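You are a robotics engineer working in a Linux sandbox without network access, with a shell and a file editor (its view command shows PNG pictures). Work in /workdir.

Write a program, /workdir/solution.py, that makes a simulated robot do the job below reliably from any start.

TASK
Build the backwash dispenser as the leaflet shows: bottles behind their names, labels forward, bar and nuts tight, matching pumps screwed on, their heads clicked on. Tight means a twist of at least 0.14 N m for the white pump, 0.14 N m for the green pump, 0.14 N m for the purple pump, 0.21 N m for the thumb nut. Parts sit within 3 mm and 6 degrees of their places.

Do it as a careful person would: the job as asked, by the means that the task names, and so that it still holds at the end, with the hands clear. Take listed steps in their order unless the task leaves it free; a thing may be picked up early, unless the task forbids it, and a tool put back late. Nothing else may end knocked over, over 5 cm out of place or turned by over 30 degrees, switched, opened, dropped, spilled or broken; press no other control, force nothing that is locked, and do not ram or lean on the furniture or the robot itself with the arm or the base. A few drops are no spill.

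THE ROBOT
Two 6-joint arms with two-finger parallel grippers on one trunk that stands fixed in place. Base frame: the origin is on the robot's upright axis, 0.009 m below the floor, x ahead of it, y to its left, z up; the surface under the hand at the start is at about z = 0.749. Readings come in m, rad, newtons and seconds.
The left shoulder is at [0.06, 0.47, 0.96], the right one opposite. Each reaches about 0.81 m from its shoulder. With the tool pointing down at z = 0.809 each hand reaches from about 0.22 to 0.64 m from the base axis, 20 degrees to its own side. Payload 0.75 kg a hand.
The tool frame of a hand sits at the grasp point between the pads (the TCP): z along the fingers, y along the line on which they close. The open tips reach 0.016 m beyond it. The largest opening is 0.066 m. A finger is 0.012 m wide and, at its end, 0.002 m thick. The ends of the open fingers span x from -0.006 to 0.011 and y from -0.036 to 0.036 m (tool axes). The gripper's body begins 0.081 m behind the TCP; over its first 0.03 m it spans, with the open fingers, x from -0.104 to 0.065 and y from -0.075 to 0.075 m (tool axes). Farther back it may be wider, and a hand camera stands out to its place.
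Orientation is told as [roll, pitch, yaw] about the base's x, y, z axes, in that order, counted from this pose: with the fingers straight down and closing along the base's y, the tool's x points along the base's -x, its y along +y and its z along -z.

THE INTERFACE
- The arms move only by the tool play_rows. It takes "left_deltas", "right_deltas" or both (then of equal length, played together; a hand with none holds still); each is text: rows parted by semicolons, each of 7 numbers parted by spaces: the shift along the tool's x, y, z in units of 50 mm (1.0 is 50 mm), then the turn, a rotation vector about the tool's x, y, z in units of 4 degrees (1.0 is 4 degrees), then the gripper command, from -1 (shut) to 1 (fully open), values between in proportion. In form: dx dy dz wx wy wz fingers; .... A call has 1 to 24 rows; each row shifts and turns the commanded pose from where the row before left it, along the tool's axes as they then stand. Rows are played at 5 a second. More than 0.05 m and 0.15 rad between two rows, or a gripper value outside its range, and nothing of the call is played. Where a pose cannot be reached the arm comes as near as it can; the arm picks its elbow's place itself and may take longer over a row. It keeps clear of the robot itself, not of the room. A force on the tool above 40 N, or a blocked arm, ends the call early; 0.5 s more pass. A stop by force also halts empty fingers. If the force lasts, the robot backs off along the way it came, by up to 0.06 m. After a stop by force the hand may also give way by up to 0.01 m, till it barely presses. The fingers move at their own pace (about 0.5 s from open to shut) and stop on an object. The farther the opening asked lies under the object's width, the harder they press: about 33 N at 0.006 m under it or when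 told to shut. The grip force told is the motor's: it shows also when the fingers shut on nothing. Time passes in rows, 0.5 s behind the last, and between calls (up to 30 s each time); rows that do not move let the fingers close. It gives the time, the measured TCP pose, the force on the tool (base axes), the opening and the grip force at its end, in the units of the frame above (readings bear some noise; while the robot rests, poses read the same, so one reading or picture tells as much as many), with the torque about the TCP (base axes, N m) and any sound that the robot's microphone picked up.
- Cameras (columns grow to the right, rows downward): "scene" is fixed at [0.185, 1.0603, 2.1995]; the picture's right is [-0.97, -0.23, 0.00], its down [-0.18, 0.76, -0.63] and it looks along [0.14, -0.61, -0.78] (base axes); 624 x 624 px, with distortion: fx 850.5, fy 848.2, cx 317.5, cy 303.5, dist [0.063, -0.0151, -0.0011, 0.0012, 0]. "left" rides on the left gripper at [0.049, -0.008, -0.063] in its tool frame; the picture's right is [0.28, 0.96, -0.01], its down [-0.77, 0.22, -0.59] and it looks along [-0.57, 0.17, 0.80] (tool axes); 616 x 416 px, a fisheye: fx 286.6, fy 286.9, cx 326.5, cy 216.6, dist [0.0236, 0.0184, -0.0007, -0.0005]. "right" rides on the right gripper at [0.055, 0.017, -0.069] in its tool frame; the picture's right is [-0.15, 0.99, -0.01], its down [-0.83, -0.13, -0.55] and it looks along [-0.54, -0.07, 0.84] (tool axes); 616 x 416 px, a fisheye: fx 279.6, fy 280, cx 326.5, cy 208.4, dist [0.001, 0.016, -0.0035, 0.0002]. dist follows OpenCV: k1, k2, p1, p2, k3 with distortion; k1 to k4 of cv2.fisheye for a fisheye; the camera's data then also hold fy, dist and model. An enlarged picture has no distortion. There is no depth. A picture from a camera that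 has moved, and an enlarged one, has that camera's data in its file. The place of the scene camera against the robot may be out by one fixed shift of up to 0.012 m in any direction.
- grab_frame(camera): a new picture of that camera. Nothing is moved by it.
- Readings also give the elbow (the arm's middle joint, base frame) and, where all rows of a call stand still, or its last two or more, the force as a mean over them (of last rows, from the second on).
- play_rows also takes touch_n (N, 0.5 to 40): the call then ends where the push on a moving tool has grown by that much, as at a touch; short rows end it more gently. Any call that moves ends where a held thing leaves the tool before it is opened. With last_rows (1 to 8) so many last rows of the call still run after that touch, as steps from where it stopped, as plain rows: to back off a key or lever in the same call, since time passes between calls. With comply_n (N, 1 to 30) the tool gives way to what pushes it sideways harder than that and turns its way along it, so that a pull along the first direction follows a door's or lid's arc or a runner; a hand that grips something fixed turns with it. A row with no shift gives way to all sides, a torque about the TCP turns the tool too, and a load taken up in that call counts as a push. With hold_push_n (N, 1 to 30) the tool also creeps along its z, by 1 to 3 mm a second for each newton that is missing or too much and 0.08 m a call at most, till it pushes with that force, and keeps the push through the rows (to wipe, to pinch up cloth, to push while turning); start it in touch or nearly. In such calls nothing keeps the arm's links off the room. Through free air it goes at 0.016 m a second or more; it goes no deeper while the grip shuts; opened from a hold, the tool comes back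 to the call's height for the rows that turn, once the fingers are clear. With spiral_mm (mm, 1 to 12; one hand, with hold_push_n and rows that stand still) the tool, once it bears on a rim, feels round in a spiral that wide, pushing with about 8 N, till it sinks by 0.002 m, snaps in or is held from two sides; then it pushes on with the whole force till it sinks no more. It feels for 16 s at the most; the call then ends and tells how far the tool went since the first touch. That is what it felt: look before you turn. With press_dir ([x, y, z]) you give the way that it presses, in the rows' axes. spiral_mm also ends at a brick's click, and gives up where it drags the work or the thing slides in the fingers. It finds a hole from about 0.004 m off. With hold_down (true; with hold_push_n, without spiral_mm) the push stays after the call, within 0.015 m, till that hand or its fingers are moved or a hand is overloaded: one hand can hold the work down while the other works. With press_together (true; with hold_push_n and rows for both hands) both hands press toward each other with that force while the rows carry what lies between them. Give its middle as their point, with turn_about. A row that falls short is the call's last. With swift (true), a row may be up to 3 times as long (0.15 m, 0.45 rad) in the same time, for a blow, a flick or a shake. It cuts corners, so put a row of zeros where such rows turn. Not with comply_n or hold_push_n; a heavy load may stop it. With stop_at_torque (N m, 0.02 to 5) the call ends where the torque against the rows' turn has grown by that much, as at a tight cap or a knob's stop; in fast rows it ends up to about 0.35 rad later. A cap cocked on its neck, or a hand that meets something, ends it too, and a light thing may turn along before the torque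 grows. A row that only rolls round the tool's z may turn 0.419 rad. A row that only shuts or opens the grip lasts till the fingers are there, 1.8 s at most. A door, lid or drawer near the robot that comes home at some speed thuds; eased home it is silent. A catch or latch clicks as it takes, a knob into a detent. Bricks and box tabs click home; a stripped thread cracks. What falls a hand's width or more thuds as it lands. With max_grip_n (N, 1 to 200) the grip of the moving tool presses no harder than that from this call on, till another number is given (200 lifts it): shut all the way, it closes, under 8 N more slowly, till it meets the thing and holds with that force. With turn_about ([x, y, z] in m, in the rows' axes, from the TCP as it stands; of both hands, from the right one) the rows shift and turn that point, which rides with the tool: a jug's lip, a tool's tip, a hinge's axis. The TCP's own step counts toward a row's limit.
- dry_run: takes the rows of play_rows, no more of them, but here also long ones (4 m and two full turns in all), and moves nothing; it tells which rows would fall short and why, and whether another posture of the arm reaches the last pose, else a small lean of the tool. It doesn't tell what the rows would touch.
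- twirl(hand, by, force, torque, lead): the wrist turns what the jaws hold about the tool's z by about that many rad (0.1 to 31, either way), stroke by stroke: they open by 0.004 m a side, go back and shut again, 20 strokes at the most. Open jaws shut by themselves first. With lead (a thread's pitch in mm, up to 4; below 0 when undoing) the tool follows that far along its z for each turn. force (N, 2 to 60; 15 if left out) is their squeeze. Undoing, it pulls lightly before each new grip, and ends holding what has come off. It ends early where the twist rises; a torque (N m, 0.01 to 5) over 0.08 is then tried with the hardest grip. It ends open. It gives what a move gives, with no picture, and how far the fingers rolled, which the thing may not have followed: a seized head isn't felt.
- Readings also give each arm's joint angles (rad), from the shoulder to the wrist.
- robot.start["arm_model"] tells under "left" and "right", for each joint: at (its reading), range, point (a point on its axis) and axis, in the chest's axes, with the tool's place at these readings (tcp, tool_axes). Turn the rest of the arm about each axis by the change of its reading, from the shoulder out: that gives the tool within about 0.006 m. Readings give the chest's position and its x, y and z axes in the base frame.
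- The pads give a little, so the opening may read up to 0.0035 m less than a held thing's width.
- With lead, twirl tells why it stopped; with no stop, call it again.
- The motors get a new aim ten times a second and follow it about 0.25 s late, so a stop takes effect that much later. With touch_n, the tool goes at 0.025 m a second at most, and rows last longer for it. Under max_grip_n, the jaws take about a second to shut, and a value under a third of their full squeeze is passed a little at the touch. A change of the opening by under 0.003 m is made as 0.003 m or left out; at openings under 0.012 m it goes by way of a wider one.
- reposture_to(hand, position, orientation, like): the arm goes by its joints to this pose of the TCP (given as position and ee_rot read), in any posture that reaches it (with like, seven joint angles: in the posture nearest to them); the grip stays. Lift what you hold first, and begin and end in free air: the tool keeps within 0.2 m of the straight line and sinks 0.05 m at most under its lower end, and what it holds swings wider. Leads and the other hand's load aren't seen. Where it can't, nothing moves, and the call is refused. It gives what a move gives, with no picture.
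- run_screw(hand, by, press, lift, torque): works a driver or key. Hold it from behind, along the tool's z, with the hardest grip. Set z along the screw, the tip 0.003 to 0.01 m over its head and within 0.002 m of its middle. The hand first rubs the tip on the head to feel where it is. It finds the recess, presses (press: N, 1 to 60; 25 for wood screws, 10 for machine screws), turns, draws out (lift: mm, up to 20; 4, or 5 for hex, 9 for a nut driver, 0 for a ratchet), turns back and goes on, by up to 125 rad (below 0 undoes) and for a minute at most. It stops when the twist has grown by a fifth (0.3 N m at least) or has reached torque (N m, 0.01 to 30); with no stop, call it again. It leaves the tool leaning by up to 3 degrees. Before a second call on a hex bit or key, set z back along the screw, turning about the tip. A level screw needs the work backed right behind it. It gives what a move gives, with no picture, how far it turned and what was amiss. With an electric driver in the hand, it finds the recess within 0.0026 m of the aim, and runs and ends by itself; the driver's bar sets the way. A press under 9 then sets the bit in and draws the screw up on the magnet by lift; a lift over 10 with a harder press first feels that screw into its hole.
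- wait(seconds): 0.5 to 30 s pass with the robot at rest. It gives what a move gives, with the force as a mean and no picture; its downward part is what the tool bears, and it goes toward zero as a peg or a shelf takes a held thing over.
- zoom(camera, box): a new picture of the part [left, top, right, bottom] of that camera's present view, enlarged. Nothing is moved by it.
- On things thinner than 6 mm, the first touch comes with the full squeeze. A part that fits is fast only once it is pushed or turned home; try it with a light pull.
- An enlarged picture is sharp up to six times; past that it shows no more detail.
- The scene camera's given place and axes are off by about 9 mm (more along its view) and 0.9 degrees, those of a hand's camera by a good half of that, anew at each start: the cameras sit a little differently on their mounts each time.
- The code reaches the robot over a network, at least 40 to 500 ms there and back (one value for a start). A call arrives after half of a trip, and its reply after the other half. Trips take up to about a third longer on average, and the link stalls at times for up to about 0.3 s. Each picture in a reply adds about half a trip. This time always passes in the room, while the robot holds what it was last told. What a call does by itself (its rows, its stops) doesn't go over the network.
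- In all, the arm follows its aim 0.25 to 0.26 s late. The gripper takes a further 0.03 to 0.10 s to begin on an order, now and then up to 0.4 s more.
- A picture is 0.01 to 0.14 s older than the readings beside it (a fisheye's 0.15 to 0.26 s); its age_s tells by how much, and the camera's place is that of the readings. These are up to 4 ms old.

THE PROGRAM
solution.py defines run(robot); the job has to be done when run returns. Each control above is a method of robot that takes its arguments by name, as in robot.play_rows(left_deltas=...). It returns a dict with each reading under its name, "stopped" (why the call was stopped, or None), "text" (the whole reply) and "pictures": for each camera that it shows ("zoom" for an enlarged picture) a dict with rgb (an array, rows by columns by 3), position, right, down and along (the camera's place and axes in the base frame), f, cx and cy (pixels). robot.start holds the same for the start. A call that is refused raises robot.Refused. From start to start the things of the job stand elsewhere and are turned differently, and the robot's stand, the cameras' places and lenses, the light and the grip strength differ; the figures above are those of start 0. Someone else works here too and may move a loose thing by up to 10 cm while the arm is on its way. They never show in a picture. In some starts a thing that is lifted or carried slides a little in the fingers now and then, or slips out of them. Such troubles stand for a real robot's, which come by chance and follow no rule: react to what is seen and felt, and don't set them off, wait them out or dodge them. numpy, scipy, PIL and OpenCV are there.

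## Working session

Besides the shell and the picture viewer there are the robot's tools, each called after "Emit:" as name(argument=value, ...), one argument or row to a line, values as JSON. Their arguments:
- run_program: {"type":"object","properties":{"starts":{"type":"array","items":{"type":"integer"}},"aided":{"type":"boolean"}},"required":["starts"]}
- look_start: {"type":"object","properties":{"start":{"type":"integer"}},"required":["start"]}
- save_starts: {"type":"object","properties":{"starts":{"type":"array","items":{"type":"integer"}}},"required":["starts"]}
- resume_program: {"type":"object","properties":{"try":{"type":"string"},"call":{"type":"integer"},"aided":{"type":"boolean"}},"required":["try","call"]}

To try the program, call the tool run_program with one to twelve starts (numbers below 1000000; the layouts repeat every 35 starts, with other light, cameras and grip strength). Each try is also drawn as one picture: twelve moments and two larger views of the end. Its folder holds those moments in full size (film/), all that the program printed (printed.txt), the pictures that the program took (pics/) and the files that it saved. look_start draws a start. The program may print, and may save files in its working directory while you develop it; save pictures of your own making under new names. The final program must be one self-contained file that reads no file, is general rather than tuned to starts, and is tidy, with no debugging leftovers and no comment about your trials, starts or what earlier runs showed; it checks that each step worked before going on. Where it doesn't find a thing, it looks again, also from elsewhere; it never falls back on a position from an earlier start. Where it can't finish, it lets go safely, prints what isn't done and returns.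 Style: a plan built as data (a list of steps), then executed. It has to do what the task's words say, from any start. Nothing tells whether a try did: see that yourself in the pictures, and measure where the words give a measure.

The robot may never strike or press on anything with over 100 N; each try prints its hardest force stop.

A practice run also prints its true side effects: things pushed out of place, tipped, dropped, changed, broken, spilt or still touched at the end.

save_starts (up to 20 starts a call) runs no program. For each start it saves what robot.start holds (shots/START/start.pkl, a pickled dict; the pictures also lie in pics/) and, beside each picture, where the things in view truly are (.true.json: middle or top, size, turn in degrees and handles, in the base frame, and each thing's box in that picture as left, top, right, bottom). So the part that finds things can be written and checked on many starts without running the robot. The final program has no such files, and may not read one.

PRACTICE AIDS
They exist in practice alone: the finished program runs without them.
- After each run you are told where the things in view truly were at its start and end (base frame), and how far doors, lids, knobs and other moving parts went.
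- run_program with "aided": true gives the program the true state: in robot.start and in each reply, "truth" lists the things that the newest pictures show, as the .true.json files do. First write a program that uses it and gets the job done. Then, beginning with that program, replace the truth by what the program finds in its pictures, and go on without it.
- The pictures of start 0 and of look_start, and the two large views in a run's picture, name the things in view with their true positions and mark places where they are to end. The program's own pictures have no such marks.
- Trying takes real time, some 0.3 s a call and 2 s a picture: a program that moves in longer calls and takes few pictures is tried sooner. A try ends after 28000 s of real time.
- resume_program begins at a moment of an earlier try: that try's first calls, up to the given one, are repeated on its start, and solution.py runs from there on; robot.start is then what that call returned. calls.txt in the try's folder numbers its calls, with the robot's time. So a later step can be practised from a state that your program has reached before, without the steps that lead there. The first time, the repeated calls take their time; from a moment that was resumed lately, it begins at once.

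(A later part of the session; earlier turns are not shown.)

```bash
cd /workdir && cat src/i_moves.py
```

```text
# ---------------------------------------------------------------- taking and putting

def upright(pose):
    return frame(pose[:3, 3], rot_z(yaw_of(pose)))


def reach_down(arm, goal, mouth=0.012, play=0.0012):
    """From above, bring the open fingers down round a thing. Gives how far short of goal they stay."""
    tips = np.array([PAD, 0, TIP])
    arm.step(shifted(goal, UP * 0.022))
    return arm.lower(tips, apply(goal, tips), mouth, play)


def let_go(arm, opening):
    """Open the fingers and rise clear."""
    if arm.held:
        arm.held.pose, arm.held = arm.pose @ arm.hold, None
    arm.set_opening(opening)
    arm.glide(shifted(arm.pose, UP * (HOVER + 0.005)))


def opening_for(thing):
    return GRIPS[thing.kind].opening * thing.size / 1000


def grasp(arm, thing):
    if abs(arm.set_opening(0) - GRIPS[thing.kind].width * thing.size / 1000) > 0.004:
        let_go(arm, opening_for(thing))
        raise Setback(f"the fingers missed the {thing}", thing)


def pick(rig, thing, leg):
    arm = leg.arm
    arm.set_opening(opening_for(thing))
    rig.travel(arm, shifted(thing.pose @ leg.grip, UP * HOVER))
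    if not rig.spot(arm, thing, leeway(0.003, 0.001, 0.03)):
        raise Setback(f"the {thing} is not where it was", thing)
    goal, foot = thing.pose @ leg.grip, thing.place[2]
    if foot < rig.bench.height + 0.005:
        goal = shifted(goal, UP * max(foot - apply(goal, FINGER[:2])[:, 2].min(), 0))
    if reach_down(arm, goal) > 0.004:
        let_go(arm, opening_for(thing))
        raise Setback(f"the fingers don't get round the {thing}", thing)
    grasp(arm, thing)
    arm.held, arm.hold, arm.taken_from, thing.mounted = thing, inverse(arm.pose) @ thing.pose, thing.pose, False
    arm.hold[1, 3] = 0
    arm.glide(shifted(arm.pose, UP * lift_of(thing)))
    rig.check_hold(arm)


def set_down(rig, arm, goal):
    """Stand the held thing at goal."""
    thing = arm.held
    thing.pose = goal
    rig.travel(arm, arm.drawn_in(shifted(goal @ inverse(arm.hold), UP * (lift_of(thing) + 0.005))))
    rig.see_hold(arm)
    arm.glide(shifted(goal @ inverse(arm.hold), UP * 0.022))
    if arm.lower(arm.hold[:3, 3], goal[:3, 3] - 0.001 * UP, 0.0, 0.003) > 0.009 and goal is not arm.taken_from:
        arm.glide(shifted(arm.pose, UP * HOVER))
        raise Setback(f"something is in the way of the {thing}", rig.bench.base)
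    let_go(arm, opening_for(thing))
    thing.pose = upright(shifted(thing.pose, UP * (goal[2, 3] - thing.place[2])))
    if not rig.spot(arm, thing, leeway(0.003, 0.001, 0.04)):
        raise Setback(f"the {thing} didn't stay where it was put", thing)


def hover_over_seat(rig, arm, turn):
    """Bring the held thing over its seat, measuring the host from two places and the thing in the fingers."""
    thing, bench = arm.held, rig.bench

    def over(height):
        return shifted(thing.seat @ turn @ inverse(arm.hold), UP * height)

    def measure(spread):
        views.append(arm.camera.look_at(thing.host, 0.004 + 2.5 * spread[0, 0]))
        if not bench.refit(thing.host, views, spread):
            raise Setback(f"the {thing.host} is not where it was", bench.base)
        rig.check_hold(arm)

    views = []
    rig.travel(arm, rig.lookout(arm, over(seat_rise(thing) + 0.015), thing.host))
    measure(leeway(0.002, 0.001, 0.005))
    arm.glide(over(seat_rise(thing)))
    arm.glide(over(descent_of(thing).mouth + 0.028))
    measure(leeway(0.001, 0.0015, 0.005))


def seat_offset(thing):
    """The twist from the thing's seat to the thing, turns that make no difference left out."""
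    period = 2 * np.pi / len(alike_turns(thing))
    yaw = yaw_of(thing.pose) - yaw_of(thing.seat)
    return gap(thing.seat @ frame(axes=rot_z(yaw - wrap(yaw, period) * (period > 1))), thing.pose)


TRIES = [(0, 0), (1, 0), (-1, 0), (0, 1), (0, -1), (1.6, 0.8), (-1.6, -0.8), (1.6, -0.8), (-1.6, 0.8)]  # mm, tool's x and y


def insert(rig, arm, turn):
    """Lower the held thing into its seat. Where it is held up at the mouth, try again a little to one side."""
    thing, (_, mouth, caught, loose) = arm.held, descent_of(arm.held)
    aim = loose - 0.001
    hover_over_seat(rig, arm, turn)
    for offset in TRIES:
        seat = shifted(thing.seat @ turn, upright(arm.pose)[:3, :2] @ offset / 1000)
        arm.step(shifted(seat @ inverse(arm.hold), UP * (mouth + 0.017)))
        if aim + arm.lower(arm.hold[:3, 3], seat[:3, 3] + UP * aim, mouth - aim, 0.0005) < caught:
            return let_go(arm, opening_for(thing))
        arm.glide(shifted(arm.pose, UP * 0.025))
        rig.check_hold(arm)
    raise Setback(f"the {thing} won't go in", rig.bench.base)


def is_seated(rig, arm, thing, height):
    """Look whether the thing sits squarely in its seat, at most that high over it."""
    if thing.host.kind != "stud":
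        rig.spot(arm, thing.host, leeway(0.001, 0.0005, 0.003))
    if not rig.spot(arm, thing, leeway(0.0012, 0.003, 0.03, 0.02)):
        return False
    off = seat_offset(thing)
    return norm(off[:2]) < 0.0045 and off[2] < height and norm(off[3:5]) < (0.2 if thing.kind == "head" else 0.06)


def check_caught(rig, arm, thing):
    if not is_seated(rig, arm, thing, descent_of(thing).loose + 0.004):
        raise Setback(f"the {thing} doesn't sit right", thing)
    thing.mounted = True


def carry_in(rig, thing):
    """Take the thing to its seat, by way of a place on the table where one grip doesn't serve."""
    for _ in range(4):
        if thing.mounted:
            return
        leg = direct_leg(rig, thing, thing.seat)
        detour = staging_leg(rig, thing, thing.seat) if leg.cost > 2 and thing.kind != "pump" else None
        if detour and detour.cost + 1.5 < leg.cost:
            pick(rig, thing, detour)
            set_down(rig, detour.arm, detour.goal)
        elif np.isfinite(leg.cost):
            turn = inverse(thing.seat) @ leg.goal
            pick(rig, thing, leg)
            insert(rig, leg.arm, turn)
            check_caught(rig, leg.arm, thing)
    raise Failed(f"no grip takes the {thing} to its seat")


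# ---------------------------------------------------------------- screwing, pressing, towing

STROKE = 4.75  # rad
WRIST_FRICTION = 0.06  # N m


def plumb_grip(arm, point, roll):
    """The tool upright with its tips round point, the wrist rolled that far from its middle."""
    return tool_pose(point + UP * TIP, arm.outward(point) - roll)


def roll(arm, angle, pace=0.3, **options):
    count = int(abs(angle) / pace) + 1
    return arm.play([frame(axes=rot_z(angle / count))] * count, **options)


def twist_up(arm, torque):
    """Turn on in small steps until the wrist feels the torque or the fingers slip. Gives the most that it felt."""
    felt, most = [0.0], 0.0
    while most < torque and felt[-1] > most - 0.1 and len(felt) < 13 and roll(arm, 0.03):
        felt.append(arm.reply[arm.hand + "_wrist_torque"][2] - WRIST_FRICTION)
        most = max(most, np.mean(felt[-2:]))
    return most


def is_home(rig, arm, thing, slack):
    """Look from two sides, by rolling the upright hand, whether the thing is right down in its seat."""
    views = [arm.camera.look_at(thing, 0.02)]
    roll(arm, 1.6 * np.sign(SIDE[arm.hand] * arm.q[5]), 0.41)
    views.append(arm.camera.look_at(thing, 0.02))
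    rig.bench.refit(thing.host, views, leeway(0.0015, 0.0005, 0.003))
    thing.pose = shifted(thing.pose, -0.7 * seat_offset(thing)[:3])
    return rig.bench.refit(thing, views, leeway(0.002, 0.0025, 0.03, 0.02)) and seat_offset(thing)[2] < slack


def screw_down(rig, thing, torque):
    """Turn the thing clockwise, stroke by stroke, until it is down and takes the torque."""
    arm, opening = rig.nearest_arm(thing.place), opening_for(thing)
    arm.set_opening(opening)
    rig.travel(arm, arm.drawn_in(plumb_grip(arm, thing.place + UP * HOVER, -2.75)))
    check_caught(rig, arm, thing)
    tips, low = np.array([0, 0, TIP]), np.append(thing.place[:2], thing.seat[2, 3] + 0.0035)
    arm.step(plumb_grip(arm, low + UP * 0.025, -2.75))
    arm.lower(tips, low + UP * 0.002, 0.012, 0.001)
    for _ in range(16):
        grasp(arm, thing)
        thing.engaged = True
        tight = not roll(arm, STROKE, 0.2, stop_at_torque=0.12) and twist_up(arm, torque + 0.05) >= torque
        if tight:
            break
        arm.set_opening(opening)
        roll(arm, -wrap(yaw_of(plumb_grip(arm, low, -2.75)) - yaw_of(arm.pose) - 3) - 3, 0.41)
        for _ in range(4):
            off = low - apply(arm.pose, tips)
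            if norm(off * [1, 1, 0.35]) > 0.0008:
                arm.nudge(tips, 0.8 * off)
    let_go(arm, opening)
    rig.spot_base(arm)
    if not (tight and is_home(rig, arm, thing, 0.003)):
        raise Setback(f"the {thing} isn't screwed down", thing)


def press_home(rig, head):
    """Press on the head with the finger tips until it has snapped down."""
    arm, tips = rig.nearest_arm(head.place), np.array([PAD, 0, TIP])
    rig.travel(arm, arm.drawn_in(plumb_grip(arm, head.place + UP * (HOVER + 0.01), 0)))
    check_caught(rig, arm, head)
    top = head.at(0, 0, 21)[:3, 3]
    arm.set_opening(0.013)
    arm.lower(tips, top, 0.0, 0.0008)
    for _ in range(25):
        if not arm.nudge(tips, np.append(0.6 * (top - apply(arm.pose, tips))[:2], -0.004)) or arm.force[2] > 30:
            break
    arm.glide(plumb_grip(arm, top + UP * 0.035, 0))
    arm.glide(plumb_grip(arm, top + UP * 0.02, 0))
    arm.set_opening(opening_for(head))
    if not is_home(rig, arm, head, 0.0018):
        raise Setback(f"the {head} isn't clicked on")
    head.engaged = True


def aim_spout(rig, head):
    """Turn the head on its stem until its spout points forward."""
    arm = rig.nearest_arm(head.place)
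    for _ in range(4):
        if abs(seat_offset(head)[5]) < 0.045:
            return
        top = head.at(0, 0, 9)[:3, 3]
        grip = plumb_grip(arm, top, wrap(arm.outward(top) - yaw_of(head.pose) - np.pi / 2, np.pi))
        rig.travel(arm, shifted(grip, UP * HOVER))
        check_caught(rig, arm, head)
        reach_down(arm, grip)
        grasp(arm, head)
        goal = yaw_of(arm.pose) - seat_offset(head)[5]
        for _ in range(8):
            if abs(left := wrap(yaw_of(arm.pose) - goal)) > 0.01:
                roll(arm, left)
        let_go(arm, opening_for(head))
        head.pose = frame(head.place, head.seat[:3, :3])
        check_caught(rig, arm, head)
    raise Setback(f"the {head} won't point forward")


def tow(rig, pull):
    """Draw the base along by one of its posts."""
    bench, base = rig.bench, rig.bench.base
    posts = base.outer([[-POST / 1000, 0, 0.09], [POST / 1000, 0, 0.09]])
    shift = np.append(pull.goal - pull.start, 0)
    grips = ATTITUDES @ frame([-PAD, 0, 0.012])
    way = np.array([frame(posts[pull.end] + offset) for offset in
                    (0.07 * UP, *np.linspace(0, shift, 5), shift + 0.07 * UP)])[:, None, None] @ grips
    room = clearance(way, hand_balls(0.04), bench.but(base, *bench.riders(base)), bench.height).min(0)
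    outward = np.array([heading(yaw) for yaw in YAWS]) @ unit(shift)
    costs = np.array([arm.strain(way[1:-1]).max(0) for arm in rig.arms]) + LEANS[:, None] ** 2 \
        + 100 * np.maximum(0.02 - room, 0) + 20 * np.maximum(outward - 0.1, 0) + 12 * outward ** 2 + 20 * np.maximum(LEANS - 0.7, 0)[:, None]
    if not np.isfinite(costs.min()):
        raise Setback("no grip serves to draw the base")
    hand, lean, yaw = np.unravel_index(costs.argmin(), costs.shape)
    arm, post = rig.arms[hand], base.inner(posts[pull.end])
    arm.set_opening(0.04)
    rig.travel(arm, arm.drawn_in(way[0, lean, yaw]))
    if not rig.spot(arm, base, leeway(0.003, 0.001, 0.01)):
        raise Setback("the base is not where it was", base)
    grip = frame(base.outer(post)) @ grips[lean, yaw]
    arm.glide(shifted(grip, UP * 0.03))
    reach_down(arm, grip)
    arm.set_opening(0)
    start = arm.pose
    for _ in range(int(norm(shift) / 0.015) + 8):
        left = gap(arm.pose, shifted(start, shift))
        if arm.width < 0.004 or norm(left[:2]) < 0.003:
            break
        stride = np.clip((28 - norm(arm.force[:2])) / 1000, 0, min(0.02, norm(left[:2])))
        lift = np.clip((arm.force[2] + 8) / 2000, -0.003, 0.008 + left[2])  # the base jams if it is pressed down
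        arm.slide(np.append(stride * unit(left[:2]), lift), pace=0.006)
    moved = gap(start, arm.pose)[None, :2]
    bench.move(base, base_between(base, towed(posts[None, :, :2], np.array([pull.end]), moved)[0, -1]).pose)
    arm.set_opening(0.04)
    arm.glide(arm.drawn_in(shifted(arm.pose, UP * 0.085)))
    if not rig.spot_base(arm):
        raise Setback("the base didn't follow the pull", base)
```

```bash
cd /workdir && cat src/j_job.py
```

```text
# ---------------------------------------------------------------- the steps

def find_parts(rig):
    points, views = calibrate(rig.arms, rig.scene)
    rig.bench.find_leaflet(points)
    overhead = rig.survey()
    rig.level(views + rig.views)
    rig.bench.find_edges(overhead)
    rig.views = views + rig.views


def read_label(rig, bottle):
    """Find the bottle's labelled side, going round to look at sides that haven't shown yet."""
    others = rig.bench.but(bottle)
    for side in range(5):
        if face_label_forward(bottle, rig.views, others):
            return
        if side < 4 and np.isnan(lettering(bottle, rig.views, others)[side]):
            rig.views += filter(None, [rig.face_view(*bottle_side(bottle, side))])
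    raise Setback(f"the label of the {bottle} doesn't show", bottle)


def read_labels(rig):
    for bottle in rig.bench.all("bottle"):
        if not bottle.mounted and not bottle.is_over_seat:
            read_label(rig, bottle)


def bring_base(rig):
    for _ in range(8):
        pulls, in_the_way, ghosts = plan_pulls(rig, rig.chance)
        for thing in sorted(in_the_way, key=lambda thing: rig.nearest_arm(thing.place).distance(thing.place)):
            leg = staging_leg(rig, thing, ghosts[-1].at(0, 0, 12 if thing.kind == "bottle" else 110), ghosts)
            if not leg.arm:
                raise Failed(f"there is no room for the {thing}")
            pick(rig, thing, leg)
            set_down(rig, leg.arm, leg.goal)
        if not pulls:
            return
        tow(rig, pulls[0])
    raise Failed("the base won't come within reach")


def read_names(rig):
    """Find the side of the base that bears the names, and with them each bottle's pocket."""
    bench, base = rig.bench, rig.bench.base
    for side in sorted((-1, 1), key=lambda side: side * base.pose[0, 1]):
        view = rig.face_view(name_plates(base, side).reshape(-1, 3), side * base.pose[:3, 1])
        colours = view and colours_of_names(base, side, [view], bench.things)
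        if colours:
            break
    else:
        raise Setback("the names don't show", base)
    if side > 0:
        base.pose = base.pose @ frame(axes=rot_z(np.pi))
        for stud in bench.all("stud"):
            stud.along = -stud.along
    for slot, colour in zip((side, 0, -side), colours):
        bench.one("bottle", colour).along = slot * PITCH


def stand_bottle(rig, colour):
    carry_in(rig, rig.bench.one("bottle", colour))


def lay_bar(rig):
    carry_in(rig, rig.bench.one("bar"))


def fit_nut(rig, number):
    nut = rig.bench.all("nut")[number]
    carry_in(rig, nut)
    screw_down(rig, nut, 0.21)


def fit_pump(rig, colour):
    pump = rig.bench.one("pump", colour)
    carry_in(rig, pump)
    screw_down(rig, pump, 0.14)


def fit_head(rig, colour):
    head = rig.bench.one("head", colour)
    head.host.pose = frame(head.host.place, rig.bench.base.pose[:3, :3])
    carry_in(rig, head)
    press_home(rig, head)
    aim_spout(rig, head)


def find_at_seat(rig, thing):
    """Look whether a lost thing sits in or on its seat."""
    arm, descent = rig.nearest_arm(thing.place), descent_of(thing)
    top = thing.seat[:3, 3] + UP * (descent.mouth + GRIPS[thing.kind].height * thing.size / 1000)
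    arm.set_opening(FULL_OPENING)
    rig.travel(arm, arm.drawn_in(plumb_grip(arm, top + UP * 0.045, 0)))
    views, found = [arm.camera.look_at(Thing(thing.kind, thing.seat, thing.size), 0.03)], []
    for height in np.arange(0, descent.mouth + 0.005, 0.005):
        trial = Thing(thing.kind, frame(thing.seat[:3, 3] + UP * height, upright(thing.pose)[:3, :3]), thing.size)
        found.append((fit(trial, views, leeway(0.003, 0.002, 0.05, 0.05), rig.bench.things), trial))
    support, trial = max(found, key=lambda entry: entry[0])
    if support > 1.2 * BORNE_OUT:
        rig.bench.enter(thing, trial)
        thing.mounted = is_seated(rig, arm, thing, descent.loose + 0.003)


def recover(rig):
    """Empty the hands, and find what is lost."""
    bench = rig.bench
    for arm in rig.arms:
        if arm.held:
            set_down(rig, arm, arm.taken_from)
        elif arm.fingers == -1:
            let_go(arm, max(arm.width + 0.014, 0.03))
    lost = list(bench.missing)
    for thing in lost:
        if thing.pose is not None and thing.is_over_seat:
            find_at_seat(rig, thing)
    if bench.missing and bench.base.pose is not None:
        rig.survey()
        read_labels(rig)


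Step = namedtuple("Step", "text action arguments", defaults=[()])
PLAN = [
    Step("find the parts", find_parts),
    Step("find the bottles' labels", read_labels),
    Step("bring the base within reach", bring_base),
    Step("read the names on the base", read_names),
    *(Step(f"stand the {colour} bottle behind its name", stand_bottle, (colour,)) for colour in GREENNESS),
    Step("lay the locking bar on", lay_bar),
    *(Step(f"screw thumb nut {number + 1} tight", fit_nut, (number,)) for number in range(2)),
    *(Step(f"screw the {colour} pump tight", fit_pump, (colour,)) for colour in GREENNESS),
    *(Step(f"click the {colour} head on", fit_head, (colour,)) for colour in GREENNESS),
]


def carry_out(rig, step):
    """Do the step. After a setback, put things in order and try again."""
    for _ in range(6):
        try:
            recover(rig)
            return step.action(rig, *step.arguments)
        except Setback as setback:
            print(f"While trying to {step.text}: {setback}.")
            rig.bench.lose(*setback.lost)
    raise Failed("too many tries went wrong")


def withdraw(rig, arm):
    """Put down what the hand holds, and take it out of the way."""
    if arm.held:
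        with contextlib.suppress(Failed):
            set_down(rig, arm, arm.taken_from)
    with contextlib.suppress(Failed):
        if arm.fingers == -1:
            let_go(arm, max(arm.width + 0.014, 0.03))
        rig.park(arm)


def run(robot):
    rig = Rig(robot)
    for number, step in enumerate(PLAN):
        try:
            carry_out(rig, step)
        except (Failed, robot.Refused) as trouble:
            print(f"Stopped: {trouble}. Not done: " + "; ".join(step.text for step in PLAN[number:]))
            break
    for arm in sorted(rig.arms, key=lambda arm: arm.fingers):
        withdraw(rig, arm)
```

```bash
cd /workdir && cat src/f_bench.py src/h_rig.py
```

```text
# ---------------------------------------------------------------- what stands on the table

GREENNESS = {"white": 0.0, "green": 0.16, "purple": -0.22}
PAINTED_RING = {"bottle": (19, 92), "pump": (11, 17.2), "head": (7, 21.1)}  # radius and height, mm
BORNE_OUT = 0.42  # the least share of a thing's edges that has to show


def greenness(points, views, things):
    """How much greener than grey the points look, or None where no view shows them."""
    values = [sample(view.log, view.project(points))[view.sees(points, things)] @ [-0.5, 1, -0.5] for view in views]
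    values = np.concatenate(values)
    return np.median(values) if len(values) else None


def colour_of(thing, views, others):
    if thing.kind not in PAINTED_RING:
        return None
    ring = Shape().circle(0, *PAINTED_RING[thing.kind], 12).points
    value = greenness(thing.outer(ring), views, [thing, *others]) or 0.0
    return min(GREENNESS, key=lambda colour: abs(GREENNESS[colour] - value))


LABEL = np.stack(np.meshgrid(np.arange(-16, 17), -26, np.arange(46, 76)), -1)[0] / 1000


def bottle_side(bottle, side):
    """Points where a label would be on that side of the bottle, counted from the front, and the side's normal."""
    turn = rot_z(side * np.pi / 2)
    return bottle.outer(LABEL.reshape(-1, 3) @ turn.T), -bottle.pose[:3, :3] @ turn[:, 1]


def lettering(bottle, views, others):
    """How much print shows on each side of a bottle. NaN for a side not seen."""
    amounts = np.full(4, np.nan)
    for side in range(4):
        points, normal = bottle_side(bottle, side)
        readings = []
        for view in views:
            way = view.eye - points.mean(0)
            detail = view.f * (way @ normal) / (way @ way)
            seen = view.sees(points, others) if detail > 250 and unit(way) @ normal > 0.15 else [False]
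            if np.mean(seen) > 0.7:
                patch = sample(view.log, view.project(points)).mean(-1).reshape(LABEL.shape[:2])
                fine = np.abs(patch - cv2.GaussianBlur(patch, (0, 0), 2.5)).ravel()
                readings.append((detail, np.percentile(fine[seen], 65)))
        if readings:
            amounts[side] = np.median([amount for _, amount in sorted(readings)[-3:]])
    return amounts


def face_label_forward(bottle, views, others):
    """Turn the bottle's frame so that its front is the labelled side. False if the views leave that open."""
    amounts = lettering(bottle, views, others)
    side = np.argmax(np.nan_to_num(amounts, nan=0.016))
    known = amounts[side] > 0.016 or np.isnan(amounts).sum() == 1
    if known:
        bottle.pose = bottle.pose @ frame(axes=rot_z(side * np.pi / 2))
    return known


def face_spout_forward(head, views, others):
    """Turn the head's frame so that its front is where the spout shows best."""
    def clearness(pose):
        total = 0.0
        for view in views:
            pixels, normals, _ = outline(Thing("head", pose, head.size), view, others)
            if len(pixels) >= 12:
                reach = 2 + int(0.0005 * view.f / norm(view.eye - head.place))
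                total += np.sum(nearest_edges(view, pixels, normals, reach)[1] - 0.3)
        return total

    views = [view for view in views if view.sees(head.outer(head.shape.points)).any()]
    head.pose = max((head.pose @ frame(axes=rot_z(yaw)) for yaw in np.arange(0, 2 * np.pi, 0.06)), key=clearness)


def name_plates(base, side):
    """Points on the three name plates, were they on that side (-1: front, 1: back) of the base."""
    return np.array([base.outer(np.array([[slot * PITCH + x, side * 36.1, z] for x in range(-28, 29, 4)
                                          for z in (18, 22, 26)]) / 1000) for slot in (-1, 0, 1)])


def colours_of_names(base, side, views, things):
    """The colours of the name plates on that side of the base, along its x. None if none show there."""
    values = [greenness(plate, views, things) for plate in name_plates(base, side)]
    if None in values or np.diff(np.sort(values)).min() < 0.06:
        return None
    return [sorted(GREENNESS, key=GREENNESS.get)[rank] for rank in np.argsort(np.argsort(values))]


class Bench:
    """The table and all that is known to stand on it."""

    def __init__(self):
        self.height, self.size = 0.74, 1.0
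        self.edges = np.zeros((0, 3))  # a place (x, y, 1) times a row is its distance in from an edge of the table
        robot = Shape().box([-600, -130, 812], [600, 360, 842]).rod(-470, 70, 842, 1000).rod(470, 70, 842, 1000)
        self.fixtures = {"robot": Thing("robot", frame([0.06, 0, 0], rot_z(np.pi / 2)), shape=robot)}
        self.parts = [Thing(kind) for kind in ("base", "bar", "stud", "stud", "nut", "nut")]
        self.parts += [Thing(kind, colour=colour) for kind in PAINTED_RING for colour in GREENNESS]
        self.base = self.one("base")
        for part in self.parts[1:]:
            host = {"pump": "bottle", "head": "pump"}.get(part.kind)
            part.host = self.one(host, part.colour) if host else self.base
        for stud, nut, along in zip(self.all("stud"), self.all("nut"), (-POST, POST)):
            stud.along, stud.mounted, nut.host = along, True, stud
        self.missing = [part for part in self.parts if not part.mounted]

    @property
    def things(self):
        unplaced = self.missing + (self.riders(self.base) if self.base in self.missing else [])
        return [*self.fixtures.values(), *(part for part in self.parts if part not in unplaced)]

    def all(self, kind):
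        return [part for part in self.parts if part.kind == kind]

    def one(self, kind, colour=None):
        return next(part for part in self.all(kind) if part.colour == colour)

    def but(self, *things):
        return [thing for thing in self.things if thing not in things]

    def riders(self, thing):
        """All that is mounted on the thing, or on what is mounted on it."""
        direct = [part for part in self.parts if part.mounted and part.host is thing]
        return direct + [rider for part in direct for rider in self.riders(part)]

    def move(self, thing, pose):
        for rider in self.riders(thing):
            rider.pose = pose @ inverse(thing.pose) @ rider.pose
        thing.pose = pose

    def refit(self, thing, views, spread):
        """Fit the thing to the views. False, and no change, if they don't show it."""
        trial = Thing(thing.kind, thing.pose, thing.size)
        seen = fit(trial, views, spread, self.but(thing)) > BORNE_OUT
        if seen:
            self.move(thing, trial.pose)
        return seen

    def in_from_edge(self, points):
        return np.min(points[..., :2] @ self.edges[:, :2].T + self.edges[:, 2], -1)

    def has_room_for(self, thing):
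        return all(other.distance(thing.outer([[0, 0, 0.01]]))[0] > 0.006 for other in self.things)

    def search(self, overhead, kind, waits_at):
        """All things of a kind that stand at that height, clear of the known things, and how well each shows."""
        foot = self.height + waits_at * self.size / 1000
        spread = leeway(0.003, 0.003, 0.04 * bool(KINDS[kind].period))
        if self.base.pose is None:
            spread = leeway(0.008, 0.008, 0.04, size=0.05)
        for pose in overhead.candidates(kind, foot, self.size, 3 if kind in ("base", "bar") else 20):
            thing = Thing(kind, pose, self.size)
            if self.has_room_for(thing) and fit(thing, overhead.views, spread, self.things) > 0.5 * BORNE_OUT:
                if kind == "head":
                    face_spout_forward(thing, overhead.views, self.things)
                support = fit(thing, overhead.views, 0.3 * spread, self.things)
                thing.colour = colour_of(thing, overhead.views, self.things)
                if support > BORNE_OUT:
                    yield support, thing

    def find_missing(self, overhead):
        """Where several kinds of thing would fit in one place, the best seen wins."""
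        def wanted(kind, colour):
            return [part for part in self.missing if (part.kind, part.colour) == (kind, colour)]

        if self.base in self.missing:
            for _, found in sorted(self.search(overhead, "base", 0), key=lambda entry: -entry[0])[:1]:
                self.enter(self.base, found)
        if self.base in self.missing:
            return
        searches = [(kind, KINDS[kind].waits_at) for kind in KINDS] + [("bar", 0)]
        sightings = [sighting for kind, waits_at in searches if any(part.kind == kind for part in self.missing)
                     for sighting in self.search(overhead, kind, waits_at)]
        for _, found in sorted(sightings, key=lambda entry: -entry[0]):
            if wanted(found.kind, found.colour) and self.has_room_for(found):
                self.enter(wanted(found.kind, found.colour)[0], found)

    def confirm(self, views):
        """See which loose parts are still about where they were last seen."""
        for part in self.parts:
            if part.pose is not None and not part.mounted and not part.is_over_seat:
                self.missing = [other for other in self.missing if other is not part]
                spread = leeway(0.008, 0.001, 0.05) if part is self.base else leeway(0.002, 0.001, 0.02)
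                if not self.refit(part, views, spread):
                    self.lose(part)

    def lose(self, *parts):
        """Note that these parts have to be looked for. One that is fast on the base is wherever the base is."""
        for part in (self.base if part.engaged else part for part in parts):
            if part not in self.missing:
                part.mounted = False
                self.missing.append(part)

    def enter(self, part, found):
        """Note where a part was found. The first sight of some parts also tells of what they stand on."""
        first_sight = part.pose is None
        if first_sight:
            part.pose, part.size = found.pose, found.size
        if first_sight and part is self.base:
            self.height, self.size = part.place[2], part.size
            for stud in self.all("stud"):
                stud.pose, stud.size = stud.seat, part.size
        if first_sight and part.kind == "bar":
            self.fixtures["rest"] = Thing("rest", part.at(0, 0, -12), self.size, Shape().rod(0, 58, 0, 10))
        if "stand" not in self.fixtures and all(pump.pose is not None for pump in self.all("pump")):
            feet = np.array([pump.at(0, 0, -100)[:3, 3] for pump in self.all("pump")])
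            shape = Shape().box([-95, -22, 0], [95, 22, 99]).box([-95, -30, 0], [95, 30, 8])
            self.fixtures["stand"] = Thing("stand", frame(feet.mean(0), rot_z(bearing(feet[0] - feet[1]))), self.size, shape)
        if part is self.base and part.pose[:, 0] @ found.pose[:, 0] < 0:
            found.pose = found.pose @ frame(axes=rot_z(np.pi))
        self.move(part, found.pose)
        self.missing.remove(part)

    def find_leaflet(self, points):
        """The leaflet bears most of the feature points: it is the slab that they span."""
        points = points[(points[:, 2] > self.height + 0.02) & (norm(points[:, :2]) < 1.2)]
        near = np.ones(len(points), bool)
        for limit in (0.1, 0.03, 0.01, 0.005):
            middle = np.median(points[near], 0)
            axes = np.linalg.svd(unit(points[near] - middle), full_matrices=False)[2]
            near = np.abs((points - middle) @ axes[2]) < limit
        normal = axes[2] * -np.sign(axes[2, 0])
        across = unit(np.cross(UP, normal))
        pose = frame(middle, np.c_[across, np.cross(normal, across), normal])
        low, high = np.percentile(apply(inverse(pose), points[near]) * 1000, [0.5, 99.5], axis=0)
        blank = max(25, 420 - (high - low)[0])
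        self.fixtures["leaflet"] = Thing("leaflet", pose, shape=Shape().box(low - [blank, 200, 120], high + [blank, 25, 0]))

    def find_edges(self, overhead):
        """The near edge and the sides of the table: the clearest long lines that have all things behind them."""
        edges = overhead.edges(self.height) * (overhead.places[..., 0] > 0.2)  # not the robot's own plate
        feet = np.array([thing.place for thing in self.parts])

        def clearest(angles, span):
            lines = [(angle, offset) for angle in angles
                     for offset in np.min(feet @ heading(angle)) - np.arange(0.02, 0.45, 0.002)]
            middle = np.array([0.45, 0.0, 0.0])
            places = np.array([middle + (offset - middle @ heading(angle)) * heading(angle)
                               + np.linspace(-span, span, 100)[:, None] * heading(angle + np.pi / 2) for angle, offset in lines])
            cells = (places[..., :2] - Overhead.CORNER)[..., ::-1] / Overhead.CELL
            along = np.float32(np.pad((edges * -np.exp(-2j * np.mean(angles))).real, ((0, 1), (1, 1))))
            angle, offset = lines[np.argmax(sample(along, cells + [1, 0]).mean(1))]
            self.edges = np.vstack([self.edges, [np.cos(angle), np.sin(angle), -offset]])
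            return angle

        inward = clearest(np.arange(-0.25, 0.25, 0.004), 0.5)
        for side in (-1, 1):
            clearest(inward + side * np.pi / 2 + np.array([-0.01, 0, 0.01]), 0.2)

    def lean(self):
        """The turn about the table's middle that makes it level, going by the feet of the things on it."""
        feet = np.array([thing.at(0, 0, -KINDS[thing.kind].waits_at)[:3, 3] for thing in self.parts
                         if thing.kind in ("base", "bottle", "pump", "head", "nut")])
        middle = feet.mean(0)
        slope = np.linalg.lstsq((feet - middle)[:, :2], (feet - middle)[:, 2], rcond=None)[0]
        return frame(middle, rot([-slope[1], slope[0], 0])) @ frame(-middle), middle[2]


# ---------------------------------------------------------------- moving about and looking

# ahead, to the arm's own side, lean
SURVEY_STOPS = [(0.30, 0.45, -0.15), (0.52, 0.44, 0.1), (0.47, 0.18, 0.1), (0.31, 0.12, -0.15)]
SURVEY_VARIANTS = [(0.0, 0.0), (-0.1, -0.6), (0.06, 0.6)]  # shift to the arm's own side, yaw


class Rig:
    """The robot and what it knows of the table."""

    def __init__(self, robot):
        self.arms = [Arm(robot, hand) for hand in HANDS]
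        self.scene = Camera(robot, "scene")
        self.bench = Bench()
        self.views = []  # of the last survey
        self.chance = np.random.default_rng(0)

    def nearest_arm(self, point):
        return min(self.arms, key=lambda arm: arm.distance(point))

    def route(self, arm, goal):
        """The postures on the lowest way to goal that leaves room round the hand and its load."""
        balls, things = hand_balls(arm.width), self.bench.but(arm.held)
        if arm.held:
            load = apply(arm.hold, arm.held.shape.edges(np.ones(3))[::3] * arm.held.size)
            balls = np.vstack([balls, np.insert(load, 3, 0.0, 1)])

        def shortfall(postures):
            poses = np.array([arm.pose_at(q) for a, b in zip([arm.q] + postures, postures)
                              for q in np.linspace(a, b, int(norm((b - a) * [25, 25, 20, 10, 10, 6])) + 2)])
            room, places = clearance(poses, balls, things, self.bench.height), poses[:, :3, 3]
            near_ends = np.minimum(*(room[end] + 0.1 * norm(places - places[end]) for end in (0, -1)))
            return np.max(np.minimum(0.03, near_ends - 0.003) - room)

        routes = [[goal]]
        for stretch, height in itertools.product((0.58, 0.47), self.bench.height + np.arange(0.1, 0.36, 0.04)):
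            routes.append([arm.drawn_in(shifted(pose, UP * max(height - pose[2, 3], 0)), stretch)
                           for pose in (arm.pose, goal)] + [goal])
        least, best = np.inf, None
        for poses in routes:
            postures = [arm.solve(pose) for pose in poses]
            if all(posture is not None for posture in postures) and (lack := shortfall(postures)) < least - 0.002:
                least, best = lack, postures
            if least <= 0:
                break
        if best is None:
            raise Setback("the place is out of reach")
        return best

    def go(self, arm, goal):
        for _ in range(3):
            if all(arm.swing([posture]) for posture in self.route(arm, goal) if norm(posture - arm.q) > 0.02):
                return
        raise Setback("the arm was stopped on its way")

    def park(self, arm):
        if norm(gap(arm.pose, arm.rest)[:3]) > 0.03:
            self.go(arm, arm.rest)

    def travel(self, arm, goal):
        """Put the other arm away, then take this one to goal."""
        self.park(self.arms[arm is self.arms[0]])
        self.go(arm, goal)

    def survey(self):
        """Look over the whole table, from other places each time, until all parts are found."""
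        bench = self.bench
        for shift, yaw in SURVEY_VARIANTS:
            self.views = []
            for arm in self.arms:
                side = SIDE[arm.hand]
                for ahead, aside, lean in SURVEY_STOPS:
                    self.travel(arm, arm.drawn_in(tool_pose([ahead, side * (aside + shift), 1.03], side * yaw, lean)))
                    self.views.append(arm.camera.wide())
            self.park(self.arms[-1])
            self.views += [self.scene.look([x, y, bench.height + 0.04] + STAR * [0.17, 0.2, 0.05])
                           for x in (0.34, 0.56) for y in (-0.33, 0, 0.33)]
            if bench.base.pose is not None:
                bench.confirm(self.views)
            overhead = Overhead(self.views)
            bench.find_missing(overhead)
            if not bench.missing:
                return overhead
        raise Failed(f"the {bench.missing[0]} is nowhere to be seen")

    def level(self, views):
        """Tip the frame that the calibration gave until the table is level in it."""
        turn, self.bench.height = self.bench.lean()
        for arm in self.arms:
            origin = frame(arm.chain.points[0])
            arm.errors[12:] = gap(origin, turn @ arm.foot() @ origin)[:5]
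        self.scene.errors = gap(self.scene.told, turn @ self.scene.pose)
        for thing in self.bench.things:
            thing.pose = turn @ thing.pose if thing.kind == "leaflet" else frame(apply(turn, thing.place), thing.pose[:3, :3])
        for view in views:
            view.place()

    def face_view(self, points, normal):
        """A view of points on an upright face, from the best place that a hand can get to. None if there is none."""
        count, middle, options = 6000, points.mean(0), []
        for arm in self.arms:
            poses = self.chance.choice(ATTITUDES.reshape(-1, 4, 4), count)
            in_picture = unit(self.chance.uniform([-0.25, -0.5, 1], [0.25, -0.25, 1], (count, 3)))
            sight = np.einsum("nij,nj->ni", poses[:, :3, :3], in_picture @ arm.mount[:3, :3].T)
            distance = self.chance.uniform(0.2, 0.35, count)
            poses[:, :3, 3] = middle - sight * distance[:, None] - poses[:, :3, :3] @ arm.mount[:3, 3]
            merit = np.minimum(-sight @ normal, 0.6) - 0.05 * arm.strain(poses) - distance
            usable = np.isfinite(merit) & (-sight @ normal > 0.16) & (poses[:, 0, 3] > 0.2)
            poses, merit = poses[usable], merit[usable]
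            free = clearance(poses, hand_balls(arm.width), self.bench.things, self.bench.height) > 0.035
            options += zip(merit[free], itertools.repeat(arm), poses[free])
        for _, arm, pose in sorted(options, key=lambda option: -option[0])[:300]:
            if arm.camera.preview(pose).sees(points, self.bench.things).mean() > 0.9 and arm.solve(pose) is not None:
                self.travel(arm, pose)
                return arm.camera.look(middle + 1.3 * (points - middle))
        return None

    def lookout(self, arm, pose, thing):
        """A pose to one side of the given one from which much of the thing shows, past the hand's load."""
        back, others = unit(pose[:3, 0] * [1, 1, 0]), self.bench.but(arm.held)

        def merit(option):
            view = arm.camera.preview(option)
            shift = option[:3, 3] - pose[:3, 3]
            shown = view.sees(thing.outer(thing.shape.edges(view.eye)), others).mean()
            return 0.4 * np.log(shown + 0.02) + 5 * min(abs(np.cross(back, shift)[2]), 0.035) - 2 * norm(shift)

        return max((arm.drawn_in(shifted(pose, behind * back + aside * side * np.cross(UP, back)))
                    for behind in (0, 0.03, 0.07, 0.11) for aside in (0.04, 0.08, 0.12) for side in (-1, 1)), key=merit)

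    def spot(self, arm, thing, spread):
        """Look at the thing from where the hand is, and fit it. False if it isn't there."""
        views = [arm.camera.look_at(thing, 0.004 + 2.5 * spread[0, 0])]
        if thing.kind == "head" and self.bench.refit(thing, views, spread):
            face_spout_forward(thing, views, self.bench.but(thing))
            spread = spread * [0.3, 0.3, 0.3, 1, 1, 1, 1]
        return self.bench.refit(thing, views, spread)

    def spot_base(self, arm):
        """See where the base has got to, after it was pulled or twisted."""
        bench = self.bench
        views = [arm.camera.wide(), self.scene.look_at(bench.base, 0.05)]
        return all(bench.refit(bench.base, views, share * leeway(0.008, 0.001, 0.05)) for share in (1, 0.25))

    def see_hold(self, arm):
        """See how the held thing lies in the fingers. False if it can't be made out."""
        thing = arm.held
        thing.pose = arm.pose @ arm.hold
        view = arm.camera.look_at(thing, 0.008)
        view.carried = []
        axes, pads = arm.pose[:3, :3], apply(arm.pose, [PAD, 0, TIP / 2])
        spread = np.zeros((7, 7))
        spread[:3, :3], spread[3:6, 3:6] = axes * [0.0015, 0.0005, 0.0015], axes * [0.008, 0.03, 0.03]
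        spread[:3, 3:6] = -skew(thing.place - pads) @ spread[3:6, 3:6]
        seen = any(self.bench.refit(thing, [view], share * spread) for share in (1, 3, 6))
        arm.hold = inverse(arm.pose) @ thing.pose
        return seen

    def check_hold(self, arm):
        if not self.see_hold(arm):
            raise Setback(f"the {arm.held} doesn't lie in the fingers as it should")
```

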